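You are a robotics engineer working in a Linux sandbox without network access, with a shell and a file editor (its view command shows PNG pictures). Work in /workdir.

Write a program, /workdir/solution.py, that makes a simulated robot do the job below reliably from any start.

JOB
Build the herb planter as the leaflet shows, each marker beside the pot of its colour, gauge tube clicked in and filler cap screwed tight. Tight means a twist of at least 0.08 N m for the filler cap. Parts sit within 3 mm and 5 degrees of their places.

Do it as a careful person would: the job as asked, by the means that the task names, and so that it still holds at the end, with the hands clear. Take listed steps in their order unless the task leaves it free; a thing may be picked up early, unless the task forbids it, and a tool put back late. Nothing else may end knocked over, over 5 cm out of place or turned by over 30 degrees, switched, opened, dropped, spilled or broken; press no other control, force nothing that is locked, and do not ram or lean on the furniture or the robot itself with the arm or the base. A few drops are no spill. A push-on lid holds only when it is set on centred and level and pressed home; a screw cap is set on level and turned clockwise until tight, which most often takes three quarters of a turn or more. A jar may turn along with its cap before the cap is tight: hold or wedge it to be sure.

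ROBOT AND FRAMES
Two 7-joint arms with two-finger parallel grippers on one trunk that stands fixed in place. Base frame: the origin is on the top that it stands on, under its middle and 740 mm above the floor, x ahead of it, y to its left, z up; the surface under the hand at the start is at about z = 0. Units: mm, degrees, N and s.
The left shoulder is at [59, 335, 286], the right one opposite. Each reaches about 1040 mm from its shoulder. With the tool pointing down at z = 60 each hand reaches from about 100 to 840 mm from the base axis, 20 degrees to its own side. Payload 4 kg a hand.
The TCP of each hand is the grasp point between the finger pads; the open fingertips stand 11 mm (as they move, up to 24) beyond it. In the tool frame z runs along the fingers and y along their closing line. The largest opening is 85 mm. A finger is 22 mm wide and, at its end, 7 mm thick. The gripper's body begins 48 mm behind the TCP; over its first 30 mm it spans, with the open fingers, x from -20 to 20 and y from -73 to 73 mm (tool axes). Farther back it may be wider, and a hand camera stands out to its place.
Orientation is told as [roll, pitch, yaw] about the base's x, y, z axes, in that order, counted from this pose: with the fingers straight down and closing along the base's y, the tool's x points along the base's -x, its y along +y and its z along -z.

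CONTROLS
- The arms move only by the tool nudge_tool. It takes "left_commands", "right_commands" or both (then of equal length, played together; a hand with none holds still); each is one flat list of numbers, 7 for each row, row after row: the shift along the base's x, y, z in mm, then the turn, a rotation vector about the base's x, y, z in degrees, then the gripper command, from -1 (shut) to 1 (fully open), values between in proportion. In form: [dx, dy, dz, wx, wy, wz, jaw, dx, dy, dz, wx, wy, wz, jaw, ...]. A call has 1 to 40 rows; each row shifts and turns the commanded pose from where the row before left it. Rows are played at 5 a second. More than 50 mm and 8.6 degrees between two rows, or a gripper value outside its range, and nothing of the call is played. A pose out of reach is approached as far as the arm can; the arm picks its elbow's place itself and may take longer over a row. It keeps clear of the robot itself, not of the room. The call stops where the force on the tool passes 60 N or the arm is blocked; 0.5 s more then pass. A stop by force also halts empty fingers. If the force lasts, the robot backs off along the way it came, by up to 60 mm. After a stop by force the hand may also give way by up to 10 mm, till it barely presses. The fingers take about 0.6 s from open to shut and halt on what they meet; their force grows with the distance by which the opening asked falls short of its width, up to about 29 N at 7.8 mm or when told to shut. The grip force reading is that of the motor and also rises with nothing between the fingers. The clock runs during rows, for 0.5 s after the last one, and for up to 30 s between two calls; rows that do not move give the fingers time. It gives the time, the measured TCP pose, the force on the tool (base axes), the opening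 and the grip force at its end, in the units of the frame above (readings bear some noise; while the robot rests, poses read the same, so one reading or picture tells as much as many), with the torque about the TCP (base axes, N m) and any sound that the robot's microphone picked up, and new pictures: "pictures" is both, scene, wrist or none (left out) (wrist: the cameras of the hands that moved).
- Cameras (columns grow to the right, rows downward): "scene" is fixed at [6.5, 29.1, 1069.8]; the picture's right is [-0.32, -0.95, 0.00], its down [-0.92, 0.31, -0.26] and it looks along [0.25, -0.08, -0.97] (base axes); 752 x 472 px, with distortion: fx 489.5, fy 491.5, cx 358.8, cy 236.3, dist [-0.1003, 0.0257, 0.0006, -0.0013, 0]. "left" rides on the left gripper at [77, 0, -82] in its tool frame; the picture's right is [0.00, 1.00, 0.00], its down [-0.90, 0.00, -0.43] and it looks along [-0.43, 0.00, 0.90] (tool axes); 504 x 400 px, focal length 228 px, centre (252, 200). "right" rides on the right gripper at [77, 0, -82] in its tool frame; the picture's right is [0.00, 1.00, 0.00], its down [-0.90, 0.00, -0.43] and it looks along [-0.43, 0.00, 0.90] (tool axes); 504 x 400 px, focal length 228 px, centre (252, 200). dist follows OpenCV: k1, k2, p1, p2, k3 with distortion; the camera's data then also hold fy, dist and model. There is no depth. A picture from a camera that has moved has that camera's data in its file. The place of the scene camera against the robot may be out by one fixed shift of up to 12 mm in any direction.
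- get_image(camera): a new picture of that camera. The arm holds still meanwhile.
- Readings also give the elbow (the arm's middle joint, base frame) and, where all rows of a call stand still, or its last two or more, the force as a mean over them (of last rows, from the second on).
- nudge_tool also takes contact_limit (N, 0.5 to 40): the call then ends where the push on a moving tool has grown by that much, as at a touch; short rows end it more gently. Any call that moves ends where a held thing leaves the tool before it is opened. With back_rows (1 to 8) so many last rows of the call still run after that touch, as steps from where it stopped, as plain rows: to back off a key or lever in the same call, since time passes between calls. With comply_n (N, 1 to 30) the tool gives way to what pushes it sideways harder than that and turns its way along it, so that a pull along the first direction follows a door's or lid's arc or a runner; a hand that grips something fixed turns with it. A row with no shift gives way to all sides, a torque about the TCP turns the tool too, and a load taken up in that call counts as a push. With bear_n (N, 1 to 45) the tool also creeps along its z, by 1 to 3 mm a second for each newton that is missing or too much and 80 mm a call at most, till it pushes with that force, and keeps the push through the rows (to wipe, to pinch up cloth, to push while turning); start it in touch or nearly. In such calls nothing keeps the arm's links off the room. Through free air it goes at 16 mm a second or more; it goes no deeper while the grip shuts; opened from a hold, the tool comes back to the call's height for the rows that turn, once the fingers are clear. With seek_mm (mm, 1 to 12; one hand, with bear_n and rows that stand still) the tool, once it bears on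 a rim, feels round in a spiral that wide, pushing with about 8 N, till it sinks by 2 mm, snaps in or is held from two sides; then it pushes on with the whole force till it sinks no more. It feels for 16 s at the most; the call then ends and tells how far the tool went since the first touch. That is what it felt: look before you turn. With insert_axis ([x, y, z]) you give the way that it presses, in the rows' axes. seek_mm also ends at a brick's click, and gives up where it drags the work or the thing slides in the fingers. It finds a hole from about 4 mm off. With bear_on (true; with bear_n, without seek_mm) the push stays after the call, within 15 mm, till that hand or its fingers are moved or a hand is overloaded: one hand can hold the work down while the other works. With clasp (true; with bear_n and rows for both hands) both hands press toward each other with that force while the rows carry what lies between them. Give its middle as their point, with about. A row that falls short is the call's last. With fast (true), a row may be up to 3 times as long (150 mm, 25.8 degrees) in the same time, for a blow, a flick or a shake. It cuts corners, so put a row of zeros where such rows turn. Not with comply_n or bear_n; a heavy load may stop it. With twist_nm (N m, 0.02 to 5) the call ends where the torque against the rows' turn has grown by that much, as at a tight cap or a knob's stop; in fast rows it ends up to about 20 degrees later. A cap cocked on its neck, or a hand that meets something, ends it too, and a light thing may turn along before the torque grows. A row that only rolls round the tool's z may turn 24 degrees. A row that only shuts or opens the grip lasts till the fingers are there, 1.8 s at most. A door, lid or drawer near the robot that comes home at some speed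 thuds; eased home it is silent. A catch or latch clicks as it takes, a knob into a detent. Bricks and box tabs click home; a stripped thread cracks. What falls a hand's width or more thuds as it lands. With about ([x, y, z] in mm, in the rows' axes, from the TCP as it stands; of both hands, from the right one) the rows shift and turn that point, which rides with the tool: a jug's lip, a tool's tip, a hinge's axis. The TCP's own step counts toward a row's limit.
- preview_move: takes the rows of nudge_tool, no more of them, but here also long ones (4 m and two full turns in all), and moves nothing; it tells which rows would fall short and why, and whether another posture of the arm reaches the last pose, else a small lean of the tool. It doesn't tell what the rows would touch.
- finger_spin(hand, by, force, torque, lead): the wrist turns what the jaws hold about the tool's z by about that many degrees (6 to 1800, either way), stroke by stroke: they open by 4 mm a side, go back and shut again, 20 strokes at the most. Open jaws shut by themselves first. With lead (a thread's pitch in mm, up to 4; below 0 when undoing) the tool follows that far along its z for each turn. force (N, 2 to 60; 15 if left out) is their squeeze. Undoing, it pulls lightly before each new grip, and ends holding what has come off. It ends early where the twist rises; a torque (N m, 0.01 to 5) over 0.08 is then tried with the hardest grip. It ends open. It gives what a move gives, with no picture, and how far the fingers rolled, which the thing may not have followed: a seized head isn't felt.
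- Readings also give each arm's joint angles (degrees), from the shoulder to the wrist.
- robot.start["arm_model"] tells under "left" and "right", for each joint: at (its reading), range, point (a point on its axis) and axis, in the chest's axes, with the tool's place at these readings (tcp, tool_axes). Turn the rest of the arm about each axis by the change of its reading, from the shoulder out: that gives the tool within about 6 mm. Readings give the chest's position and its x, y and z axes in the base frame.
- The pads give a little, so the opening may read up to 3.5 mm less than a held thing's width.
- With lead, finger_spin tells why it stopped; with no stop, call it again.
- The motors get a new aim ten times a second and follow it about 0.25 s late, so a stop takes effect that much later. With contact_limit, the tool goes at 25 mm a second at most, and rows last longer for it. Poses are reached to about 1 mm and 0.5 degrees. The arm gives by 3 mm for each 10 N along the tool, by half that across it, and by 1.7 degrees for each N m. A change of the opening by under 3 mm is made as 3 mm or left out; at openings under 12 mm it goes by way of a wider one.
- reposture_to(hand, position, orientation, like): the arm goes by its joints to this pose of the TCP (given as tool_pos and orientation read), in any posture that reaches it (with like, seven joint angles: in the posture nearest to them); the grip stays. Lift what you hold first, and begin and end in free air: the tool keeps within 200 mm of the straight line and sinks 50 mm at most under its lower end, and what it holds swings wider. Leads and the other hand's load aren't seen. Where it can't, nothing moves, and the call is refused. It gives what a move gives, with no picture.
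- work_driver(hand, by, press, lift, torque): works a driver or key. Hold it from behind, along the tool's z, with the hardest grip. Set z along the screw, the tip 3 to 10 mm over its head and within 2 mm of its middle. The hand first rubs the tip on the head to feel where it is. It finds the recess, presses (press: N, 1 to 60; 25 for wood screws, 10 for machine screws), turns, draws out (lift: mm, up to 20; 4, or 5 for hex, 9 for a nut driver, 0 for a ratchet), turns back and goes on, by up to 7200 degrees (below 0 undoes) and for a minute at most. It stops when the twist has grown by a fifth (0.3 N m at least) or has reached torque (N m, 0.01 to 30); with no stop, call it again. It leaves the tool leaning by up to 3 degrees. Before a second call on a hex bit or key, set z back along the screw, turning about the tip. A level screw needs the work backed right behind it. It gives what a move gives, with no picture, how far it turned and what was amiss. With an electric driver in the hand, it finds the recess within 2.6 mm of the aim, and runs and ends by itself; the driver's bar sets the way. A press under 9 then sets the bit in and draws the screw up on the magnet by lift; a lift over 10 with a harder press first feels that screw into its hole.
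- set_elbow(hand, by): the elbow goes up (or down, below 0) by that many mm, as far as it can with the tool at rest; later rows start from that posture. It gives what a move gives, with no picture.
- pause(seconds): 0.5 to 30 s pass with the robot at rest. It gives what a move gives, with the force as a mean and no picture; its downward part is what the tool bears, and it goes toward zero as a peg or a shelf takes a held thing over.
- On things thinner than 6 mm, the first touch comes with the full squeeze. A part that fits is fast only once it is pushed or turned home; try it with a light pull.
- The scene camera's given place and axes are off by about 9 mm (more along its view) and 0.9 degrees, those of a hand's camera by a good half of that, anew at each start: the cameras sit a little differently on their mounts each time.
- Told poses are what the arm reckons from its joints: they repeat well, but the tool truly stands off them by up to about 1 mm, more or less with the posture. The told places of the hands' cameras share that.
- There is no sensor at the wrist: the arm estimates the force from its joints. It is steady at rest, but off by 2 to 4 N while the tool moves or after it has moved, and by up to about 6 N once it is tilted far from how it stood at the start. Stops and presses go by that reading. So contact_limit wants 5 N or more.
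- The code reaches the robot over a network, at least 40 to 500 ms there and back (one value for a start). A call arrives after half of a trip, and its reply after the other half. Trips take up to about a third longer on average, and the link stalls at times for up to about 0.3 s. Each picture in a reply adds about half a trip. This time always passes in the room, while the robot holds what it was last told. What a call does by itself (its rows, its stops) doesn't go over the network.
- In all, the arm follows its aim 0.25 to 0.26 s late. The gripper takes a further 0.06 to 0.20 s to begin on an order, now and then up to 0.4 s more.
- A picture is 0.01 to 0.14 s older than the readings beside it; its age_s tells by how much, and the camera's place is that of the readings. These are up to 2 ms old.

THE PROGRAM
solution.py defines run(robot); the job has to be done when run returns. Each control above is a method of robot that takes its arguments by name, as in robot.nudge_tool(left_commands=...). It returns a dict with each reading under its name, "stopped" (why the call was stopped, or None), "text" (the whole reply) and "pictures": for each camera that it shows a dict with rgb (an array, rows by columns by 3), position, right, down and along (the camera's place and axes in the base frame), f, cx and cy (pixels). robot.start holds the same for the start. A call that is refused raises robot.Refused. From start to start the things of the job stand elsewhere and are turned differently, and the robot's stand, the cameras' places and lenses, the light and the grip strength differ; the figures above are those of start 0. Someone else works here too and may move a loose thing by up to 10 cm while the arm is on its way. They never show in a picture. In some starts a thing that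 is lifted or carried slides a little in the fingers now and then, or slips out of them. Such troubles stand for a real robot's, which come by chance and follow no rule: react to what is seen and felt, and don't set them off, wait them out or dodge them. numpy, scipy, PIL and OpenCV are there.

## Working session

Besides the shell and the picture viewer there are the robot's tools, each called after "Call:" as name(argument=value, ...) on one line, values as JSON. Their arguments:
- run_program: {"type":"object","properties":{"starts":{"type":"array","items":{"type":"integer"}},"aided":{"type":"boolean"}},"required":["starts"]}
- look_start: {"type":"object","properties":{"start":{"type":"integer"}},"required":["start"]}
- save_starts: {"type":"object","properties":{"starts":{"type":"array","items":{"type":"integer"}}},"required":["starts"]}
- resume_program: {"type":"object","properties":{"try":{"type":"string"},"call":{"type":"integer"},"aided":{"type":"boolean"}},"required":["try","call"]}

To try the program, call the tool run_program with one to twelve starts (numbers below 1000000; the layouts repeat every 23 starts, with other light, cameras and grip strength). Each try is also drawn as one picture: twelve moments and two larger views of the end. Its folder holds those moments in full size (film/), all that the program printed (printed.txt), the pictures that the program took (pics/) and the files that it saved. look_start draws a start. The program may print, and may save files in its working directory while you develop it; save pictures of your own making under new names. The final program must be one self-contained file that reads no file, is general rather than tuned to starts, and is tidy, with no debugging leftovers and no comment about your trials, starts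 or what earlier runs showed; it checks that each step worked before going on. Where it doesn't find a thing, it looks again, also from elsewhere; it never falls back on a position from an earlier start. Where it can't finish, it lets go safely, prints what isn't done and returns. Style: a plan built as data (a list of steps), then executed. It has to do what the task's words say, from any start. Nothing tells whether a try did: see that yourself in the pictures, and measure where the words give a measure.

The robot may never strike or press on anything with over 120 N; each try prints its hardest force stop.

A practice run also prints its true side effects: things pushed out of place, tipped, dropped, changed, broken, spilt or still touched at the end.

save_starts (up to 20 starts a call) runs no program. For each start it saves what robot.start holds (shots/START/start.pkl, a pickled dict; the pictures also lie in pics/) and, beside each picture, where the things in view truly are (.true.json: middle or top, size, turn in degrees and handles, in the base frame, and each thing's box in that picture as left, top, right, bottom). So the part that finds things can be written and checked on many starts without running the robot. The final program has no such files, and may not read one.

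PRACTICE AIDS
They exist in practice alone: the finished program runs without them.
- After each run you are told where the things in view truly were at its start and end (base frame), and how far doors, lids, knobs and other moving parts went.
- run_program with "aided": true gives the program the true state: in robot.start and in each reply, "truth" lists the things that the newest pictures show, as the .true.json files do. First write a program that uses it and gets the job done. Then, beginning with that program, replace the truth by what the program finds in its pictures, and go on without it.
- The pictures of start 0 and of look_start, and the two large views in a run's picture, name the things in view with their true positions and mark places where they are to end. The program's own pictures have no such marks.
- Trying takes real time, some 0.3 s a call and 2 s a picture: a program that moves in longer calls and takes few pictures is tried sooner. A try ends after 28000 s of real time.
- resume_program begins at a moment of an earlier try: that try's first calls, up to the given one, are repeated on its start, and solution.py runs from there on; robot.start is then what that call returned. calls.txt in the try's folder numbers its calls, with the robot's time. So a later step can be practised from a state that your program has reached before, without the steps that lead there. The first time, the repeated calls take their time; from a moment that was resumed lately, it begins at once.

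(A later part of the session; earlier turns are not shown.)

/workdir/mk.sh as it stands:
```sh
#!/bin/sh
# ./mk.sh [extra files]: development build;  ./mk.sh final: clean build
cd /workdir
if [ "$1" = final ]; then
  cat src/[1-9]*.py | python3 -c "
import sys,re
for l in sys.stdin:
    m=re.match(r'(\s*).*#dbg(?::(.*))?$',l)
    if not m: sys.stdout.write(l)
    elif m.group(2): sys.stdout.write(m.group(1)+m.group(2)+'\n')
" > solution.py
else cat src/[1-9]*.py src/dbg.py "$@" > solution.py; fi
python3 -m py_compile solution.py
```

```bash
cd /workdir && cat src/60_bench.py src/65_grasp.py
```

```text
# ---------------------------------------------------------------- what stands where

TALLEST_PART = 85.0


@dataclass(eq=False)
class Thing:
    kind: Kind
    colour: str
    place: Pose = None          # in the base frame, or in its host's; None while it is held or not yet seen
    host: "Thing" = None
    built: bool = False

    @property
    def pose(self):
        return self.place if self.host is None else self.host.pose @ self.place

    def __str__(self):
        return f"{self.colour} {self.kind.name}" if self.colour in POT_HOLES else self.kind.name


class Bench(Mover):
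    """Knows the things on the table, and looks for them."""

    def __init__(self, robot, things):
        super().__init__(robot)
        self.things = things
        self.table = self.leaflet = self.hold = None

    def shapes(self, *left_out):
        known = [thing for thing in self.things if thing.place is not None and thing not in left_out]
        return [(LEAFLET, self.leaflet), (STAND, Pose())] + [(thing.kind.shape, thing.pose) for thing in known]

    def relief(self, *left_out):
        return Relief(self.table, self.shapes(*left_out))

    def skyline(self):
        """The relief for ways across the table, on which a part may stand anywhere."""
        return Relief(self.table, self.shapes(), TALLEST_PART)

    def load(self, arm):
        return self.hold.load if self.hold and self.hold.arm is arm else ()

    def look(self, arm):
        return View(arm, arm.picture())

    def take_turn(self, arm):
        """Get the other arm out of this one's way."""
        other = self.other(arm)
        if np.abs(other.joints - PARKED).max() > 8:
            self.travel(other, other.forward(PARKED)[2], self.skyline(), self.load(other))

    def visit(self, arm, spot, distance, dislike=lambda yaw: 0):
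        """Views of spot from above: one, or none where the arm cannot get there."""
        relief = self.skyline()
        pose = self.viewpoint(arm, spot, distance, relief, dislike)
        if pose is None:
            return []
        try:
            self.take_turn(arm)
            self.travel(arm, pose, relief, self.load(arm))
        except Trouble as trouble:  #dbg:except Trouble:
            log("   visit:", trouble)  #dbg
            return []
        mark(arm, "visit")  #dbg
        return [self.look(arm)]

    def sweep(self, stagger=1):
        """Views of the whole table."""
        stations = [self.table(vec(5 + 80 * stagger * (-1) ** i, y, 0)) for i, y in enumerate(range(-480, 481, 120))]
        views = []
        for arm in self.arms:
            for spot in sorted((spot for spot in stations if (spot[1] > 0) == (arm.side > 0)), key=lambda spot: -abs(spot[1])):
                views += self.visit(arm, spot, 330, lambda yaw: abs(wrap(yaw - 90, 180)) / 30)
        return views

    def circle_round(self, arm, pose):
        """Views of a large thing from four sides and from near and far."""
        views, used = [], []
        for distance, aside in ((190, 50), (290, -50), (190, -50), (240, 50)):
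            views += self.visit(arm, pose(vec(aside, 0, 30)), distance,
                                lambda yaw: sum(max(0, 85 - abs(wrap(yaw - other))) for other in used) / 10)
            used.append(heading(arm.aim.R[:, 1]) - 90)
        return views

    def places(self, step, around=None, reach=120):
        """Spots on the table, all over it or near a point."""
        spots = self.table(grid(-395, 395, -590, 590, step))
        return spots if around is None else spots[np.linalg.norm((spots - around)[:, :2], axis=1) < reach]

    def gather(self, things, views, around=None, reach=120):
        """Look for things in what the others leave free of the pictures; gives those that were not surely seen."""
        racks = [thing for thing in self.things if thing.kind in (FLOAT_RACK, MARKER_RACK)]
        furniture, doubtful = Relief(self.table, [(LEAFLET, self.leaflet)]), []
        for (kind, colour), group in itertools.groupby(things, lambda thing: (thing.kind, thing.colour)):
            group = list(group)
            others = self.shapes(*group, *(() if group[0] in racks else racks))
            for lying in (False, True)[kind in (TUBE, MARKER):1 + bool(kind.lying)]:
                found = search(kind, colour, views, self.places(kind.step, around, reach), len(group), lying, others)
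                found = [(score, pose) for score, pose in found if furniture.headroom(pose(on_axis(0, kind.core)), 0).min() > -12]
                if sum(score > kind.sure for score, _ in found) >= len(group):
                    break
            for view in views:
                view.cache.clear()
            log("   gather", group[0], ' | '.join('%.2f %s %.0f %.0f' % (s, p.p, p.yaw, p.tilt) for s, p in found[:len(group) + 1]))  #dbg
            for thing, (score, pose) in zip(group, found + [(0, None)] * len(group)):
                if score > kind.sure or (thing.place is None and score > 0.6 * kind.sure):
                    thing.place = pose
                if score <= kind.sure:
                    doubtful.append(thing)
        return doubtful

    def hunt(self, thing, around):
        """Look for a thing near a point, then from other sides, then all over the table."""
        arm = min(self.arms, key=lambda arm: (bool(self.load(arm)), abs(np.linalg.norm((around - arm.shoulder)[:2]) - 450)))
        spot, views, used = around * (1, 1, 0), [], []
        for distance in (300, 230, 300, 230):
            views += self.visit(arm, spot, distance, lambda yaw: sum(max(0, 120 - abs(wrap(yaw - other))) for other in used) / 20)
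            used.append(heading(arm.aim.R[:, 1]) - 90)
            if len(views) > 1 and not self.gather([thing], views, spot, 220):
                return
        for stagger in (1, -1):
            views += self.sweep(stagger)
            if not self.gather([thing], views):
                return
        if thing.place is None:
            raise Trouble(f"the {thing} is nowhere to be seen")

    def survey(self):
        """Find the furniture, the cameras' true seats and all the things."""
        for arm in self.arms:
            arm.move(arm.aim.raised(max(0, 330 - arm.aim.p[2])))
        for arm in self.arms:
            self.swing(arm, arm.forward(OVERLOOKING)[2])
        for arm in self.arms: mark(arm, "park")  #dbg
        overview = [self.look(arm) for arm in self.arms]
        self.table, self.leaflet = find_furniture(overview)
        views = self.sweep()
        spots = self.table(grid(-250, 150, -550, 550, 10))
        for arm in self.arms:
            arm.tint = np.median(np.vstack([sample(view.chroma, view.project(spots)[None])[0][view.shows(spots)]
                                            for view in overview + views if view.arm is arm]), 0)
        tank = self.things[0]
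        if self.gather([tank], views):
            views += self.sweep(-1)
            if self.gather([tank], views):
                raise Trouble("the tank was not found")
        for arm in self.arms[::-1]:
            views += self.circle_round(arm, tank.pose)
        own = {arm: [view for view in views if view.arm is arm] for arm in self.arms}
        for arm in self.arms:
            tank.place = seat_roughly(arm, TANK, tank.pose, own[arm])
            tank.place, = seat_finely(arm, [(TANK.shape, tank.pose)], own[arm], (4, 3, 3, 2, 2, 1.5))
            log("  seat", arm.name, seat(arm), arm.tint)  #dbg
        large = [thing for thing in self.things if thing.kind in (TANK, DECK, POT, CAP)]
        unseen = self.gather(large, views)
        for arm in self.arms:
            seat_finely(arm, [(thing.kind.shape, upright(*thing.pose.p[:2], 0, thing.pose.yaw)) for thing in large
                              if thing not in unseen and thing.pose.tilt < 30], own[arm], (4, 3, 3, 2, 2, 2, 1.5, 1.5))
            log("  seat", arm.name, seat(arm))  #dbg
        doubtful = self.gather([thing for thing in self.things if thing in unseen or thing not in large], views)
        if doubtful:
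            self.gather(doubtful, views + self.sweep(-1))
        snap("survey", views, self.shapes()[2:], 1)  #dbg


# ---------------------------------------------------------------- choosing how to hold things

FINGER_HALF, PAD_DEPTH = 11.0, 8.0
CLEARANCES = ((12, 0), (8, 0.2), (6, 0.5), (4, 1.2), (2, 3), (0, 6))    # room beside the fingers in mm, and its cost
WIDE, NARROW = 20.0, 9.0                                        # by how much the fingers open round a part
STEEPEST_LEAN = 50.0


@dataclass
class Hold:
    arm: Arm
    thing: Thing
    inside: Pose                # the thing's pose in the tool's frame
    width: float
    opening: float
    seen: Pose = None           # that pose as the hand's camera makes it out
    troubles: int = 0

    @property
    def narrowest(self):
        """The least opening that the fingers read while they have the thing."""
        return max(self.width - 4, 1.5)

    def tool_for(self, pose):
        return pose @ self.inside.inv()

    @property
    def load(self):
        return [self.inside(lump) for lump in self.thing.kind.shape.lumps()]


def spins(kind, pose):
    """The poses in which a part looks as it does in this one."""
    return [pose @ upright(0, 0, 0, yaw) for yaw in np.arange(0, 360, kind.period or 15)]


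def rests(kind, spot, lying):
    """Poses in which a part may stand or lie on a spot."""
    tilt, height = kind.lying[0] if lying else (0, kind.core)
    turns = [turn([0, 0, yaw]) @ turn([tilt, 0, 0]) for yaw in range(0, 360 if lying else max(int(kind.period), 1), 30)]
    return [Pose(R, spot + UP * height - R @ kind.pivot) for R in turns]


def standing_grasps(kind, pose):
    for grip in kind.grips:
        for lean, offset in itertools.product(grip.leans, grip.offsets):
            R = tool_pose((0, 0, 0), 0, lean).R
            pad = vec(offset, 0, grip.at + FINGER_HALF * abs(R[0, 2]) - PAD_DEPTH * R[2, 2])
            local = Pose(R, pad - R[:, 2] * (fingertip(grip.width) - PAD_DEPTH))
            tools = [pose @ upright(0, 0, 0, grip.yaw + yaw) @ local for yaw in range(0, 360, 180 if kind.period else 15)]
            for alike in [[tool] for tool in tools] if kind.period else [tools]:
                yield alike, grip.width, grip.cost + abs(lean) / 20 + abs(offset) / 20


def lying_grasps(kind, pose):
    floor = pose(kind.hull)[:, 2].min()
    for grip, side, lean in itertools.product(kind.lying_grips, (1, -1), range(-40, 61, 10)):
        if grip.yaw == 0 or abs(pose.R[2, 0]) < 0.12:
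            R = tool_pose((0, 0, 0), heading(side * pose.R[:, 2]), side * lean).R
            tips = pose(UP * grip.at) + R[:, 2] * PAD_DEPTH
            tips[2] = max(tips[2], floor * (floor > 3) + 1.5 + FINGER_HALF * abs(R[2, 0]))
            yield [Pose(R, tips - R[:, 2] * fingertip(grip.width))], grip.width, grip.cost + (lean / 90) ** 2


def grasps(kind, pose):
    """Tool poses that take a part as it rests, in groups that hold it alike, each with its width and its cost."""
    return (standing_grasps if pose.tilt < 30 else lying_grasps)(kind, pose)


def overhead(tool, points):
    """The tool raised so far that these points of it are above any loose part."""
    return tool.raised(max(80, TALLEST_PART + 25 - tool(points)[:, 2].min()))


class Planner(Bench):
    """Finds the arm and the grasp that suit both ends of a part's way."""

    def rate(self, arm, tool, width, opening, relief):
        """The cost of holding the tool at this pose and of coming down to it; inf if that cannot be done."""
        joints, strain = arm.inverse(tool)
        if strain > 1 or not self.arm_fits(arm, joints, relief):
            return np.inf
        hand = np.vstack([hand_points(round(width)), hand_points(round(opening))])
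        above = overhead(tool, hand)
        joints_above, strain_above = arm.inverse(above)
        if strain_above > 1.15 or not self.arm_fits(arm, joints_above, relief) or relief.headroom(above(hand), 18).min() < -10:
            return np.inf
        fingers, body = tool(hand[hand[:, 2] > -35]), tool(hand[hand[:, 2] <= -35])
        for margin, cost in CLEARANCES:
            if relief.headroom(fingers, margin).min() > 0.5 and relief.headroom(body, margin + 6).min() > 6:
                return cost + 2 * strain + np.abs(joints - arm.joints).max() / 600
        return np.inf

    def best_goal(self, hold, goals, relief, dislike=lambda tool: 0):
        """The cost of the easiest goal to set a held part down at, and its number."""
        tools = [hold.tool_for(goal) for goal in goals]
        lean = (180 - tools[0].tilt) / STEEPEST_LEAN
        if lean > 1:
            return np.inf, 0
        costs = [self.rate(hold.arm, tool, hold.width, hold.width + NARROW, relief) + dislike(tool) for tool in tools]
        return min(costs) + lean ** 2, int(np.argmin(costs))

    def holds(self, thing, pose, relief):
        """The ways to pick a thing up from a pose, each with its cost, the best first."""
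        found = []
        for arm, (tools, width, cost) in itertools.product(self.arms, grasps(thing.kind, pose)):
            cost += 0.3 * (np.abs(arm.joints - PARKED).max() < 8)
            options = [(self.rate(arm, tool, width, width + gap, relief) + 0.4 * (gap == NARROW), width + gap, tool)
                       for tool in tools for gap in (WIDE, NARROW)]
            extra, opening, tool = min(options, key=lambda option: option[0])
            if extra < np.inf:
                found.append((cost + extra, Hold(arm, thing, tool.inv() @ pose, width, opening)))
        return sorted(found, key=lambda entry: entry[0])

    def choose(self, holds, goals, relief):
        """The best of the holds for taking its thing to one of the goals, with its cost."""
        best = np.inf, None
        for cost, hold in holds:
            if cost < best[0]:
                best = min(best, (cost + self.best_goal(hold, goals, relief)[0], hold), key=lambda entry: entry[0])
        return best

    def free_spots(self, relief, near):
        """Spots on the table with room all round, the roomiest and nearest first."""
        spots = self.table(grid(-240, 240, -480, 480, 30))
        room = sum(relief.headroom(spots, margin) > -1 for margin in (56, 76, 96))
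        chosen = []
        for i in np.argsort(np.linalg.norm((spots - near)[:, :2], axis=1) - 250 * room):
            if room[i] and all(np.linalg.norm(spots[i] - other) > 70 for other in chosen):
                chosen.append(spots[i])
        return chosen[:12]

    def stopover(self, thing, holds, goals, relief):
        """A hold and a pose on the table from which the thing goes on more easily: standing if it can, else lying."""
        kind, best = thing.kind, (np.inf, None, None)
        for lying in (False, True)[:1 + (thing.pose.tilt > 30)]:
            for spot in self.free_spots(relief, thing.pose.p):
                for rest in rests(kind, spot, lying):
                    cost, hold = self.choose(holds, [rest] if lying else spins(kind, rest), relief)
                    if cost < best[0]:
                        onward = self.holds(thing, rest, relief)
                        further = self.choose(onward, goals, relief)[0]
                        if lying and further == np.inf:
                            further = 3 + self.choose(onward, spins(kind, upright(*spot)), relief)[0]
                        best = min(best, (cost + further, hold, rest), key=lambda entry: entry[0])
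                if best[0] < holds[0][0] + 2:
                    break
            if best[1]:
                log("   stopover cost %.2f" % best[0], best[2].p, "yaw %.0f tilt %.0f" % (best[2].yaw, best[2].tilt))  #dbg
                return best[1:]
        raise Trouble(f"no grasp takes the {thing} to its place")

    def route(self, thing, goals):
        """How to hold a thing, and where to set it down first if no hold takes it to one of the goals."""
        relief = self.relief(thing)
        holds = self.holds(thing, thing.pose, relief)
        if not holds:
            raise Lost(thing, thing.pose.p)
        cost, hold = self.choose(holds, goals, relief)
        log("   direct cost %.2f" % cost)  #dbg
        return (hold, None) if hold else self.stopover(thing, holds, goals, relief)

    def vantage(self, arm, tool, spot, relief, load=()):
        """A pose turned as tool from which the camera sees spot past the fingers, best along them."""
        above = overhead(tool, np.vstack([hand_points(round(arm.width)), *load]))
        for ray in ((0, 0, 1), (-0.3, 0.35, 1), (-0.3, -0.35, 1), (-0.5, 0.5, 1), (-0.5, -0.5, 1), (-0.45, 0, 1)):
            sight = tool.R @ unit(vec(*ray))
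            for distance in range(130, 300, 15) if sight[2] < -0.55 else ():
                pose = Pose(tool.R, spot - distance * sight - tool.R @ arm.mount.p)
                joints, strain = arm.inverse(pose)
                onward = [joints, arm.inverse(Pose(tool.R, (*tool.p[:2], max(pose.p[2], above.p[2]))))[0]]
                if strain < 1.1 and self.is_free(arm, joints, relief, load) and self.way_is_free(arm, onward, relief, load):
                    return pose
        return above
```

```bash
cd /workdir && cat src/70_job.py src/80_plan.py src/dbg.py src/x_run.py
```

```text
# ---------------------------------------------------------------- handling

TOUCH = 6.0
PECKS = [vec(np.cos(a), np.sin(a), 0) * r for r, angles in ((1.2, (0, 180, 60, 240, 120, 300)), (2.3, range(0, 360, 60)))
         for a in np.radians(angles)]


class Builder(Planner):
    """Picks parts up and builds them in."""

    def refit(self, thing, views):
        """Fit a thing, with all that is built into it, to the pictures; gives the share of its edges that they show."""
        kind, parts = thing.kind, [part for part in self.things if part.host is thing]
        shape = Shape().join(kind.shape, vec(0, 0, 0))
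        for part in parts:
            shape.join(part.kind.shape, part.place.p)
        spread = (3, 3, 1.5, kind.askew, kind.askew, 3 if kind.period or thing.pose.tilt > 30 else 0)
        was = thing.place  #dbg
        thing.place, support = refine(shape, thing.pose, views, spread, blockers=self.shapes(thing, *parts), pivot=kind.pivot)
        log("    refit", thing, len(views), "support %.2f" % support, "moved", six(was, thing.place), "z %.1f" % thing.place.p[2])  #dbg
        snap("refit_%s" % thing, views[-1:], [(shape, thing.place)], blockers=self.shapes(thing, *parts))  #dbg
        return support

    def look_at(self, arm, tool, spot):
        """A view of spot with the hand turned as tool."""
        relief = self.skyline()
        self.travel(arm, self.vantage(arm, tool, spot, relief, self.load(arm)), relief, self.load(arm))
        mark(arm, "vantage")  #dbg
        return self.look(arm)

    def pick(self, hold):
        arm, thing, kind = hold.arm, hold.thing, hold.thing.kind
        self.take_turn(arm)
        planned = thing.pose
        views = [self.look_at(arm, hold.tool_for(planned), planned(kind.pivot))]
        self.refit(thing, views)
        score = judge(kind, thing.colour, thing.pose, views, self.shapes(thing))
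        log("    judge %.2f" % score)  #dbg
        if score < kind.sure + 0.1 and self.gather([thing], views, planned(kind.pivot)):
            raise Lost(thing, planned(kind.pivot))
        thing.place = max(spins(kind, thing.pose), key=lambda pose: likeness(pose, planned))
        if np.linalg.norm(thing.pose(kind.pivot) - planned(kind.pivot)) > 8 or likeness(thing.pose, planned) < 2.97:
            raise Trouble(f"the {thing} is not where it was")

        arm.opening = hold.opening
        top = thing.pose(kind.hull)[:, 2].max()
        rise = top + 8 - hold.tool_for(thing.pose)(hand_points(round(hold.width)))[:, 2].min()
        self.travel(arm, hold.tool_for(thing.pose).raised(rise), self.skyline())
        mark(arm, "over")  #dbg
        views.append(self.look(arm))
        self.refit(thing, views)
        score = edge_share(kind.shape, thing.pose, views[-1:], self.shapes(thing))
        log("    share %.2f" % score)  #dbg
        told_truth(self.robot, thing.pose(kind.pivot), thing.pose)  #dbg
        if score < 0.15:
            raise Trouble(f"the {thing} is no longer under the hand")

        tool = hold.tool_for(thing.pose)
        arm.move(tool.raised(rise), step=5)
        left = arm.feel(tool, 10)
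        if left > 3:
            raise Trouble(f"the fingers met something beside the {thing}")
        arm.opening = 0.0
        arm.play([], hold=4, picture=True)
        mark(arm, "shut")  #dbg
        log("    shut on %.1f" % arm.width, "left %.1f" % left, six(tool, arm.told()))  #dbg
        if not hold.narrowest < arm.width < hold.width + 2.5:
            width = arm.width
            arm.grip(hold.opening)
            raise Trouble(f"the fingers shut to {width:.0f} mm on the {thing}")
        view = self.look(arm)
        was = hold.inside  #dbg
        turns = 1.5 if kind.period or thing.pose.tilt > 30 else 0
        pose, support = refine(kind.shape, thing.pose, [view], (0.3, 1, 0, turns * (kind is MARKER), 0, turns), (3, 2, 1.5, 1.5),
                               self.shapes(thing), turn([0, 0, heading(tool.R[:, 1]) - 90]), kind.pivot)
        hold.inside = view.tool.inv() @ pose
        hold.seen = self.fit_in_hand(hold, hold.inside, view, (3, 2, 1.5, 1.5), self.shapes(thing))[0]
        self.hold, thing.place = hold, None
        log("    in hand support %.2f" % support, "shift in tool", hold.inside.p - was.p, rotvec_of(hold.inside.R @ was.R.T))  #dbg
        snap("shut_%s" % thing, [view], [(kind.shape, pose)])  #dbg
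        arm.move(arm.aim.raised(24), step=8)

    @staticmethod
    def fit_in_hand(hold, inside, view, radii, blockers=()):
        """The pose in the tool's frame that the picture shows of a held part, free to slide between the pads."""
        pad = inside.inv()(vec(0, 0, fingertip(hold.width) - PAD_DEPTH))
        pose, support = refine(hold.thing.kind.shape, view.tool @ inside, [view], (2, 0.3, 4, 0, 5, 0), radii, blockers, view.tool.R, pad)
        return view.tool.inv() @ pose, support

    def watch_hold(self, view):
        """See whether the held part has slid; gives the view without it."""
        hold = self.hold
        shape = hold.thing.kind.shape
        before = refine(shape, view.tool @ hold.seen, [view], (0,) * 6, (1.5,))[1]
        seen, support = self.fit_in_hand(hold, hold.seen, view, (8, 6, 4, 3, 2, 1.5))
        slid = seen @ hold.seen.inv() @ hold.inside
        log("    held %.2f / %.2f" % (before, support), "width", hold.arm.width, six(hold.inside, slid))  #dbg
        if support > before + 0.12 and np.linalg.norm((hold.inside.inv() @ slid).p * (1, 1, 0.5)) > 1:
            log("    SLID")  #dbg
            snap("slid_%s" % hold.thing, [view], [(shape, view.tool @ seen), (shape, view.tool @ hold.seen)])  #dbg
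            hold.inside, hold.seen = slid, seen
        return view.without([(shape, view.tool @ hold.inside)])

    def aim_for(self, goals, relief, dislike=lambda tool: 0):
        """Which of the goals suits the arm, and how far over it the held part is clear of all else."""
        hold = self.hold
        cost, which = self.best_goal(hold, goals, relief, dislike)
        if cost == np.inf:
            hold.troubles += 1
            raise Trouble(f"the {hold.thing} cannot be set down as it is held")
        tool = hold.tool_for(goals[which])
        rise = 7 - min(0, relief.headroom(tool(np.vstack(hold.load)), 4).min())
        log("    goal cost %.2f rise %.0f" % (cost, rise), hold.arm.inverse(tool)[0])  #dbg
        return which, rise

    def hover(self, step):
        """Bring the held part just over its seat; gives the seat, turned as suits the arm, and the rise above it."""
        hold, host = self.hold, step.host
        arm = hold.arm
        self.take_turn(arm)
        seats = spins(hold.thing.kind, step.seat)
        dislike = (lambda tool: -arm.inverse(tool)[0][6] / 100) if step.finish == "screw" else (lambda tool: 0)
        which, rise = self.aim_for([host.pose @ seat for seat in seats], self.relief(), dislike)
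        seat, views = seats[which], []
        if hold.thing.kind is not DECK:
            views.append(self.watch_hold(self.look_at(arm, hold.tool_for(host.pose @ seat), (host.pose @ seat).p + UP * rise)))
            if self.refit(host, views) < 0.35:
                raise Lost(host, host.pose.p)
        self.travel(arm, hold.tool_for(host.pose @ seat).raised(rise), self.skyline(), hold.load)
        mark(arm, "hover")  #dbg
        views.append(self.watch_hold(self.look(arm)))
        if hold.thing.kind is not DECK:
            self.refit(host, views)
        return seat, rise

    def insert(self, step):
        """Lower the held part into its seat; where it meets a rim, try again a little aside."""
        hold = self.hold
        arm = hold.arm
        seat, rise = self.hover(step)
        for shift in [vec(0, 0, 0)] + PECKS:
            tool = hold.tool_for(step.host.pose @ seat)
            target = tool.shifted(turn([0, 0, heading(tool.R[:, 1]) - 90]) @ shift)
            arm.move(Pose(arm.aim.R, (*arm.aim.p[:2], target.p[2] + rise)), target.raised(rise), step=5)
            left = arm.feel(target.raised(-6), TOUCH) - 6
            log("    lowered", shift, "left %.1f" % left, "off", six(target, arm.told()), "F", arm.read("ft_force"))  #dbg
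            if arm.width < hold.narrowest:
                raise Trouble(f"the {hold.thing} has left the fingers")
            if left < -5:
                raise Lost(step.host, step.host.pose.p)
            if left < step.slack:
                return seat
            rise = min(rise, left + 4)
        raise Trouble(f"the {hold.thing} does not go in")

    def click(self):
        arm = self.hold.arm
        z = arm.told().p[2]  #dbg
        arm.feel(arm.aim.raised(-20), 30, 1.5)
        log("    pressed by %.1f" % (z - arm.told().p[2]), arm.read("ft_force"), list(arm.reply))  #dbg

    def room_to_roll(self, way, relief):
        """By how many degrees the hand can roll about the upright, clockwise (way -1) or back (way 1)."""
        hold = self.hold
        for angle in range(0, 250, 10):
            tool = hold.arm.aim.spun(way * (angle + 10)).raised(7)
            if way * hold.arm.inverse(tool)[0][6] > 125 or self.rate(hold.arm, tool, hold.width, hold.width + 12, relief) > 3:
                break
        return angle

    def screw(self):
        hold = self.hold
        arm, relief = hold.arm, self.relief()
        total, stops = 0.0, 0
        for _ in range(20):
            if self.room_to_roll(-1, relief) < 30:
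                arm.grip(hold.width + 12)
                log("    open T %.2f" % arm.read("ft_torque")[2])  #dbg
                back = self.room_to_roll(1, relief)
                if back < 30:
                    raise Trouble(f"the hand has no room to turn the {hold.thing}")
                arm.move(arm.aim.spun(back / 2), arm.aim.spun(back))
                arm.grip(0)
                log("    regrip", back, arm.joints, arm.width, arm.told().p, "T %.2f" % arm.read("ft_torque")[2])  #dbg
            angle, before = self.room_to_roll(-1, relief), arm.told()
            stopped = arm.play([arm.aim.spun(-a) for a in range(6, angle + 1, 6)], hold=3, bear_n=8, twist_nm=0.25)
            went = (10 - rotvec_of(arm.told().R @ before.R.T)[2]) % 360 - 10
            total += went
            stops = stops + 1 if stopped and went < 25 else int(bool(stopped))
            log("    stroke %.0f of %.0f total %.0f" % (went, angle, total), arm.told().p, arm.joints, "T %.2f" % arm.read("ft_torque")[2], arm.read("ft_force"))  #dbg
            if stops >= 4 or total > 900:
                return

    def release(self):
        """Let go and rise; gives a view of the part that was held."""
        hold = self.hold
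        arm = hold.arm
        hold.thing.place, self.hold = arm.told() @ hold.inside, None
        arm.grip(hold.width + NARROW)
        log("    open T %.2f" % arm.read("ft_torque")[2])  #dbg
        arm.move(arm.aim.raised(16), arm.aim.raised(50), step=12, picture=True)
        mark(arm, "after")  #dbg
        return self.look(arm)

    def set_down(self, rest):
        """Set the held part down on the table."""
        hold = self.hold
        arm, thing = hold.arm, hold.thing
        self.take_turn(arm)
        goals = [rest] if rest.tilt > 30 else spins(thing.kind, rest)
        which, rise = self.aim_for(goals, self.relief())
        self.travel(arm, hold.tool_for(goals[which]).raised(rise + 10), self.skyline(), hold.load)
        self.watch_hold(self.look(arm))
        left = arm.feel(hold.tool_for(goals[which]).raised(-6), TOUCH) - 6
        log("    set down, left %.1f" % left)  #dbg
        if left > 5:
            raise Trouble(f"something is in the way of the {thing}")
        view = self.release()
        thing.place = rest
        snap("aside_%s" % thing, [view], [(thing.kind.shape, rest)])  #dbg

    def put_away(self):
        """Set the held part down on a free spot, upright if it can be."""
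        hold, relief = self.hold, self.relief()
        kind = hold.thing.kind
        for lying, spot in itertools.product((False, True)[:1 + bool(kind.lying)], self.free_spots(relief, hold.arm.aim.p)):
            for rest in rests(kind, spot, lying):
                if self.best_goal(hold, [rest] if lying else spins(kind, rest), relief)[0] < 2:
                    return self.set_down(rest)
        raise Trouble(f"there is no room to set the {hold.thing} down")

    def fetch(self, step):
        """Take a step's part in a hold that suits its seat, by way of the table where that is needed."""
        thing = step.part
        for _ in range(3):
            hold, rest = self.route(thing, spins(thing.kind, step.host.pose @ step.seat))
            log("  ", hold.arm.name, "at", thing.pose.p, "lean %.0f" % (180 - hold.tool_for(thing.pose).tilt), "opening", hold.opening, hold.arm.inverse(hold.tool_for(thing.pose))[0])  #dbg
            self.pick(hold)
            if rest is None:
                return
            self.set_down(rest)
        raise Trouble(f"no grasp takes the {thing} to its place")

    def build_in(self, step):
        thing, host = step.part, step.host
        if self.hold is None:
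            self.fetch(step)
        seat = self.insert(step)
        if step.finish:
            getattr(self, step.finish)()
        view = self.release()
        goal = host.pose @ seat
        pose, support = refine(thing.kind.shape, goal, [view], (2, 2, 2, 2, 2, 2), blockers=self.shapes(thing), pivot=thing.kind.pivot)
        log("    check support %.2f judge %.2f" % (support, judge(thing.kind, thing.colour, pose, [view], self.shapes(thing))), six(goal, pose), "felt", six(goal, thing.place))  #dbg
        told_truth(self.robot, goal.p, host.pose)  #dbg
        snap("after_%s" % thing, [view], [(thing.kind.shape, goal)], blockers=self.shapes(thing))  #dbg
        thing.built = True
        if thing.kind is DECK:
            thing.place = goal
        else:
            thing.host, thing.place = host, step.seat

    def recover(self, trouble):
        """Get back to a known state after a trouble."""
        hold = self.hold
        if hold and hold.arm.grip(0) < hold.narrowest:
            self.hold = None
            log("  DROPPED at", hold.arm.told().p)  #dbg
            return self.hunt(hold.thing, hold.arm.told().p)
        if isinstance(trouble, Lost):
            self.hunt(trouble.thing, trouble.around)
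        if hold:
            hold.troubles += 1
            if hold.troubles > 1:
                self.put_away()

    def carry_out(self, step, attempts=8):
        trouble = None
        for _ in range(attempts):
            try:
                if trouble:
                    self.recover(trouble)
                if self.hold is None and step.part.place is None:
                    self.hunt(step.part, self.table.p)
                return self.build_in(step)
            except Trouble as new:
                log("  TROUBLE", new)  #dbg
                trouble = new
        raise trouble


# ---------------------------------------------------------------- the job

@dataclass
class Step:
    part: Thing
    host: Thing
    seat: Pose                  # where the part ends, in the host's frame
    slack: float = 3.0          # how far above its seat the part may come to rest when it is lowered
    finish: str = ""


def make_plan():
    """The leaflet's steps in their order, and all the things on the table, the easiest to see first."""
    tank, deck = Thing(TANK, "pale"), Thing(DECK, "pale")
    steps = [Step(Thing(WICK, "felt"), tank, upright(*at, TANK_FLOOR), 5) for at in POT_HOLES.values()]
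    steps += [Step(Thing(FLOAT, "red"), tank, upright(*GAUGE_HOLE, TANK_FLOOR), 5),
              Step(deck, tank, upright(0, 0, TANK_RIM - DECK_LIP)),
              Step(Thing(CAP, "blue"), deck, upright(*FILLER_NECK, DECK_TOP), 8.5, "screw"),
              Step(Thing(TUBE, "pale"), deck, upright(*GAUGE_HOLE, DECK_TOP - 6.5), 5, "click")]
    steps += [Step(Thing(POT, colour), deck, upright(*at, DECK_TOP - 28.4), 6) for colour, at in POT_HOLES.items()]
    steps += [Step(Thing(DOME, "pale"), deck, upright(*at, DECK_TOP + 14), 6) for at in POT_HOLES.values()]
    steps += [Step(Thing(MARKER, colour), deck, upright(*at, DECK_TOP - 15), 6) for colour, at in MARKER_HOLES.items()]
    things = [tank, Thing(FLOAT_RACK, "wood"), Thing(MARKER_RACK, "wood")] + [step.part for step in steps]
    order = [TANK, DECK, FLOAT_RACK, MARKER_RACK, POT, CAP, FLOAT, DOME, TUBE, MARKER, WICK]
    return steps, sorted(things, key=lambda thing: order.index(thing.kind))


import builtins, json, time, traceback, pickle
LOG = open('log.txt', 'w')
np.set_printoptions(precision=1, suppress=True, linewidth=200, legacy='1.25')
def log(*a): builtins.print(*a, file=LOG, flush=True)
META = open('meta.jsonl', 'w')
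def mark(arm, label):
    p = arm.picture()
    META.write(json.dumps(dict(label=label, hand=arm.name, pos=[float(x) for x in p['position']], width=arm.width, t=arm.reply['t'], seat=seat(arm).tolist())) + '\n'); META.flush()
def seat(arm):
    d = MOUNT.inv() @ arm.mount; return np.r_[d.p, rotvec_of(d.R)]
def six(a, b):
    """pose b in the frame of a"""
    d = a.inv() @ b; return np.r_[d.p, rotvec_of(d.R)]
SNAPS = [0]
T0, WATCHDOG = time.time(), 4000
def snap(label, views, items, k=2, blockers=()):
    for v in views:
        im = np.clip(255 * (v.rgb / 255.) ** .7, 0, 255).astype(np.uint8)
        im = cv2.resize(im, None, fx=k, fy=k, interpolation=cv2.INTER_CUBIC)
        for i, (shape, pose) in enumerate(items):
            P, n = seen_outline(shape, pose, v, blockers); P = P[P[:, 2] > 20]; P = P[v.is_clear(P)]
            for p in v.pixels(P):
                cv2.circle(im, tuple(np.int32(((p + .5) * k - .5) * 8)), 3 * k, (255, 0, 0) if i == 0 else (0, 255, 255), -1, cv2.LINE_AA, 3)
        SNAPS[0] += 1
        cv2.imwrite('ov%03d_%s.jpg' % (SNAPS[0], label.replace(' ', '')), im[:, :, ::-1], [1, 88])
class Counted:
    """counts calls and keeps the truths that were told"""
    def __init__(s, robot): s.r = robot; s.n = 0; s.start = robot.start; s.Refused = robot.Refused; s.t = robot.start['t']; s.truth = []; s.sounds = []
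    def __getattr__(s, name):
        f = getattr(s.r, name)
        def call(**k):
            s.n += 1
            if s.n > 1100 or time.time() - T0 > WATCHDOG: log('WATCHDOG', s.n, time.time() - T0); raise SystemExit
            r = f(**k); s.t = r.get('t', s.t)
            if r.get('truth'): s.truth = r['truth']
            odd = [l for l in r.get('text', '').split('\n') if not l.startswith(('left_', 'right_', 'chest', 't:', 'truth', 'right joints', 'left joints', 'taken', 'head pan')) and l.strip()]
            if odd: log('      [%d %s t=%.0f] %s' % (s.n, name, s.t, ' | '.join(odd).replace("the force on the tool changed by as much as was asked; the commanded pose now lies on the row's line, as far along as the tool got", 'TOUCH')[:230]))
            return r
        return call
def told_truth(robot, near, frame=Pose()):
    for t in robot.truth:
        if np.hypot(*(vec(*t['centre'])[:2] - near[:2])) < 25: log('      truth', t['name'], frame.inv()(t['centre']), round(wrap(t['yaw'] - frame.yaw)), t.get('tilt'))


def state_of(b):
    return dict(table=(b.table.R, b.table.p), leaflet=(b.leaflet.R, b.leaflet.p), n=b.robot.n,
                arms=[(a.mount.R, a.mount.p, a.tint, a.opening) for a in b.arms],
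                things=[(None if t.place is None else (t.place.R, t.place.p), b.things.index(t.host) if t.host else None, t.built) for t in b.things])
def restore(b, s):
    b.table, b.leaflet = Pose(*s['table']), Pose(*s['leaflet']); b.robot.n = s['n']
    for a, (R, p, tint, op) in zip(b.arms, s['arms']): a.mount, a.tint, a.calibrated, a.opening = Pose(R, p), tint, True, op
    for t, (pl, host, built) in zip(b.things, s['things']):
        t.place, t.host, t.built = None if pl is None else Pose(*pl), None if host is None else b.things[host], built
ATTEMPTS = 4
def run(robot):
    import signal
    try: signal.alarm(WATCHDOG + 120)
    except Exception: pass
    robot = Counted(robot)
    steps, things = make_plan()
    b = Builder(robot, things)
    if RESUME: restore(b, pickle.load(open('/workdir/runs/%s/state%02d.pkl' % RESUME, 'rb')))
    else: b.survey()
    for i, step in enumerate(steps):
        if step.part.built: continue
        pickle.dump(state_of(b), open('state%02d.pkl' % i, 'wb'))
        if LAST < 0: log('SURVEYED', robot.n, robot.t, 'cpu %.0f real %.0f' % (time.process_time(), time.time() - T0)); return
        log('STEP', i, step.part, 'call', robot.n, 't %.0f cpu %.0f real %.0f' % (robot.t, time.process_time(), time.time() - T0))
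        try: b.carry_out(step, ATTEMPTS)
        except Trouble as e:
            log('GIVEN UP', e); return
        if i == LAST: break
    for a in b.arms: b.take_turn(a)
    log('END', robot.n, robot.t)
```

```bash
cd /workdir && cat dry.py; cat /tmp/t5.py; echo 'RESUME, LAST = None, 99' > /tmp/o.py; ./mk.sh src/x_run.py /tmp/o.py; timeout 200 python3 /tmp/t5.py 015_start2 16 | head -40
```

```text
"""kinematic dry run: python3 dry.py RUN STATE  (no pictures; vision is taken as right)"""
import sys,os,pickle,time,glob,subprocess
os.makedirs('/tmp/dry',exist_ok=True); os.chdir('/tmp/dry')
src=''.join(open(f).read() for f in sorted(glob.glob('/workdir/src/[1-9]*.py'))+['/workdir/src/dbg.py','/workdir/src/x_run.py'])
open('/tmp/dry/all.py','w').write(src)
exec(compile(src,'/tmp/dry/all.py','exec'))
snap=mark=told_truth=lambda *a,**k:None
class Fake:
    class Refused(Exception): pass
    def __init__(s):
        s.start={'t':0.}; s.t=0.; s.pose={}; s.w={'left':85.,'right':85.}; s.b=None; s.spun=0; s.worst=0
        s.kin={}
        for h in ('left','right'):
            a=object.__new__(Arm); a.side=1 if h=='left' else -1; a.shoulder=vec(60,330*a.side,285.7); a.signs=vec(-a.side,1,-a.side,1,-a.side,1,-a.side)
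            s.kin[h]=a; s.pose[h]=a.forward(PARKED)[2]
        s.start=s.reply()
    def reply(s,stopped=None):
        r={'t':s.t,'stopped':stopped,'text':'','pictures':{},'sound':'a click'}
        for h,p in s.pose.items():
            q,st=s.kin[h].inverse(p); s.worst=max(s.worst,st)
            r.update({h+'_tool_pos':p.p.copy(),h+'_orientation':Rotation.from_matrix(p.R@TOOL_DOWN).as_euler('xyz',degrees=True),h+'_gripper_width':s.w[h],h+'_joint angles':q*s.kin[h].signs,h+'_ft_force':np.zeros(3),h+'_ft_torque':vec(0,0,0.5*(s.spun>=540 and s.w[h]<45))})
        return r
    def nudge_tool(s,left_commands=None,right_commands=None,**k):
        h='left' if left_commands else 'right'; rows=np.reshape(left_commands or right_commands,(-1,7)); assert 1<=len(rows)<=40
        stopped=None
        for r in rows:
            assert np.linalg.norm(r[:3])<=50 and np.linalg.norm(r[3:6])<=8.6 and abs(r[6])<=1,r
            if 'twist_nm' in k:
                s.spun-=r[5]
                if s.spun>540: stopped='torque'; break
            if 'contact_limit' in k and s.floor is not None and s.pose[h].p[2]+r[2]<s.floor: s.pose[h]=Pose(s.pose[h].R,(*s.pose[h].p[:2],s.floor)); stopped='touch'; break
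            s.pose[h]=Pose(turn(r[3:6])@s.pose[h].R,s.pose[h].p+r[:3]); s.t+=.2
        s.w[h]=max((rows[-1][6]+1)*42.5,s.width if rows[-1][6]<-.99 else 0); s.t+=.9
        return s.reply(stopped)
    def reposture_to(s,hand,position,orientation,like):
        q0=s.kin[hand].inverse(s.pose[hand])[0]
        s.pose[hand]=Pose(Rotation.from_euler('xyz',orientation,degrees=True).as_matrix()@TOOL_DOWN,position)
        s.t+=1.5+np.abs(s.kin[hand].inverse(s.pose[hand])[0]-q0).max()/19
        return s.reply()
    def pause(s,seconds): s.t+=seconds; return s.reply()
class FV:
    def __init__(s,arm): s.arm=arm; s.tool=arm.told()
    def without(s,*a): return s
    def shows(s,p): return np.ones(np.shape(p)[:-1],bool)
refine=lambda shape,pose,*a,**k:(pose,.7)
edge_share=judge=lambda *a,**k:.7
Bench.look=lambda self,arm:FV(arm)
Bench.gather=lambda self,*a,**k:[]
_pick=Builder.pick
def pick(self,hold): self.robot.r.width=hold.width; self.robot.r.floor=None; return _pick(self,hold)
Builder.pick=pick
_feel=Arm.feel
def feel(self,target,force,step=3.): self.robot.r.floor=target.p[2]+6 if force==TOUCH else None; return _feel(self,target,force,step)
Arm.feel=feel
if __name__=='__main__':
  for arg in sys.argv[1:]:
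    run_,_,n=arg.partition(':'); RESUME,LAST=(run_,int(n or 0)),99
    LOG=open('/tmp/dry/%s.txt'%run_,'w'); f=Fake(); t0=time.time(); run(f)
    L=open('/tmp/dry/%s.txt'%run_).read().split('\n')
    cost=[l.split()[-1][:3] for l in L if 'direct cost' in l]
    print(run_,'%.0fs'%(time.time()-t0),'sim %.0f'%f.t,'strain %.1f'%f.worst,L[-2][:60],' '.join(cost))
    for i,l in enumerate(L):
        if 'TROUBLE' in l or 'stand aside' in l: print('    ',[x for x in L[:i] if x.startswith('STEP')][-1].split('call')[0],l.strip())
exec(open('/workdir/dry.py').read().split("if __name__")[0])
run_,n=sys.argv[1],int(sys.argv[2])
f=Fake(); robot=Counted(f)
steps,things=make_plan(); b=Builder(robot,things)
restore(b,pickle.load(open('/workdir/runs/%s/state00.pkl'%run_,'rb')))
for st in steps[:n]:
    t=st.part
    if t.kind is DECK: t.place=st.host.pose@st.seat
    else: t.host,t.place=st.host,st.seat
step=steps[n]; thing=step.part; relief=b.relief(thing); goal=step.host.pose@step.seat
print(thing,thing.pose.p,goal.p,goal.yaw)
for name,pose in (('goal',goal),('pick',thing.pose))[:int(sys.argv[3]) if len(sys.argv)>3 else 1]:
 for arm in b.arms:
  for tools,width,cost in grasps(thing.kind,pose):
    tool=min(tools,key=lambda t:b.rate(arm,t,width,width+9,relief)); q,st=arm.inverse(tool)
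    if st>1.1: continue
    hand=np.vstack([hand_points(round(width)),hand_points(round(width+9))])
    fingers, body = tool(hand[hand[:, 2] > -35]), tool(hand[hand[:, 2] <= -35])
    gap=np.linalg.norm(bones(arm,q)[:,None]-bones(b.other(arm),PARKED),axis=2).min()
    print(name,arm.name,'%.1f'%cost,np.int32(q),'%.2f %.2f gap %.0f'%(st,arm.inverse(tool.raised(80))[1],gap),b.arm_fits(arm,q,relief),[ (round(float(relief.headroom(fingers,m).min())),round(float(relief.headroom(body,m+6).min()))) for m in (2,4,8)],'%.1f'%b.rate(arm,tool,width,width+9,relief))
green marker [454.  124.9   0. ] [ 156.4 -261.3   50.1] 96.53676625830991
goal right 2.2 [ 19  17   0 139  -7  46  -6] 0.80 0.05 gap 583 True [(-28, 3), (-34, 3), (-34, 3)] inf
goal right 2.5 [ 20  17   0 140  -7  46  -6] 0.88 0.12 gap 583 True [(-20, 3), (-20, 3), (-34, 3)] inf
goal right 2.5 [ 19  18   0 139  -7  47  -6] 0.71 0.00 gap 584 True [(-34, 8), (-34, 8), (-34, 3)] inf
goal left 0.0 [-80  48   0  67   0  63  -2] 0.00 0.00 gap 118 False [(0, -214), (-27, -234), (-34, -234)] inf
goal left 0.2 [-80  48   0  68   0  63  -2] 0.00 0.00 gap 120 False [(8, -214), (0, -214), (-27, -234)] inf
goal left 0.2 [-80  49   0  66   0  64  -2] 0.00 0.00 gap 117 False [(-27, -234), (-34, -234), (-34, -234)] inf
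goal left 0.6 [-80  41   0  84   0  42  -3] 0.00 0.00 gap 119 False [(6, -201), (-22, -201), (-29, -209)] inf
goal left 0.8 [-80  40   0  85   0  41  -3] 0.00 0.00 gap 120 False [(-1, -201), (-10, -201), (-29, -204)] inf
goal left 0.8 [-80  41   0  83   0  42  -3] 0.00 0.00 gap 119 False [(-22, -201), (-29, -209), (-30, -209)] inf
goal left 0.6 [-81  59   0  45   0  87  -2] 0.30 0.70 gap 106 False [(-18, -238), (-27, -238), (-34, -238)] inf
goal left 0.8 [-80  58   0  46   0  86  -2] 0.22 0.62 gap 106 False [(-1, -238), (-10, -238), (-27, -238)] inf
goal left 0.8 [-81  60   0  43   0  88  -2] 0.38 0.78 gap 105 False [(-27, -238), (-27, -238), (-34, -238)] inf
goal left 1.2 [-79  35   0 100   4  18  -7] 0.69 0.07 gap 122 False [(-4, -182), (-24, -182), (-27, -187)] inf
goal left 1.4 [-79  35   0 101   4  17  -7] 0.71 0.08 gap 124 False [(-12, -182), (-12, -182), (-24, -187)] inf
goal left 1.4 [-79  36   0 100   4  18  -7] 0.67 0.05 gap 121 False [(-18, -187), (-24, -187), (-29, -187)] inf
goal left 1.0 [-80  48   0  67   0  63  87] 0.00 0.00 gap 119 False [(-34, 28), (-34, 28), (-34, -128)] inf
goal left 1.0 [-80  48   0  67   0  63 -92] 0.00 0.00 gap 99 False [(-34, -216), (-34, -216), (-34, -216)] inf
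goal left 1.2 [-81  48   0  67   0  63  87] 0.00 0.00 gap 114 False [(-9, 41), (-34, -128), (-34, -164)] inf
goal left 1.2 [-80  49   0  67   0  63 -93] 0.00 0.00 gap 101 False [(-34, -216), (-34, -216), (-34, -216)] inf
goal left 1.2 [-80  49   0  67   0  63  86] 0.00 0.00 gap 123 False [(-34, 28), (-34, 28), (-34, 28)] inf
goal left 1.2 [-81  48   0  67   0  63 -92] 0.00 0.00 gap 97 False [(-9, -216), (-34, -216), (-34, -216)] inf
goal left 1.6 [-87  49   0  67 -13  64  99] 0.00 0.00 gap 85 False [(-30, -224), (-30, -224), (-31, -224)] inf
goal left 1.6 [ -74   50    0   65   12   66 -104] 0.00 0.00 gap 101 False [(-34, -200), (-34, -200), (-34, -203)] inf
goal left 1.9 [-87  49   0  67 -13  64 100] 0.00 0.00 gap 81 False [(11, -224), (-29, -224), (-30, -239)] inf
goal left 1.9 [ -73   50    0   65   12   66 -104] 0.00 0.00 gap 104 False [(-34, -200), (-34, -200), (-34, -200)] inf
goal left 1.9 [-86  49   0  67 -13  64  99] 0.00 0.00 gap 89 False [(-31, -207), (-31, -207), (-32, -224)] inf
goal left 1.9 [ -74   50    0   65   12   66 -104] 0.00 0.00 gap 98 False [(-19, -203), (-28, -203), (-34, -203)] inf
goal left 1.6 [-74  50   0  65  12  66  75] 0.00 0.00 gap 151 True [(-34, 25), (-34, 25), (-34, 25)] inf
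goal left 1.6 [-87  49   0  67 -13  64 -80] 0.00 0.00 gap 85 False [(-30, -236), (-30, -236), (-31, -236)] inf
goal left 1.9 [-74  50   0  65  12  66  75] 0.00 0.00 gap 147 True [(-19, 25), (-28, 25), (-34, 25)] inf
goal left 1.9 [-86  49   0  67 -13  64 -80] 0.00 0.00 gap 89 False [(-31, -236), (-31, -236), (-32, -236)] inf
goal left 1.9 [-73  50   0  65  12  66  75] 0.00 0.00 gap 156 True [(-34, 25), (-34, 25), (-34, 25)] inf
goal left 1.9 [-87  49   0  67 -13  64 -79] 0.00 0.00 gap 81 False [(11, -236), (-29, -236), (-30, -239)] inf
goal left 2.2 [-93  52   0  66 -26  68 111] 0.00 0.00 gap 55 False [(-27, -246), (-27, -246), (-29, -246)] inf
goal left 2.2 [ -67   53    0   62   25   72 -115] 0.00 0.00 gap 117 False [(-28, -178), (-34, -178), (-34, -184)] inf
goal left 2.5 [-94  52   0  66 -26  68 111] 0.00 0.00 gap 56 False [(-24, -246), (-25, -246), (-27, -246)] inf
goal left 2.5 [ -67   53    0   62   25   72 -115] 0.00 0.00 gap 121 False [(-34, -178), (-34, -178), (-34, -178)] inf
goal left 2.5 [-93  51   0  66 -26  68 111] 0.00 0.00 gap 55 False [(-29, -235), (-30, -246), (-31, -246)] inf
goal left 2.5 [ -68   53    0   62   25   72 -114] 0.00 0.00 gap 113 False [(-20, -184), (-20, -184), (-34, -184)] inf
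```

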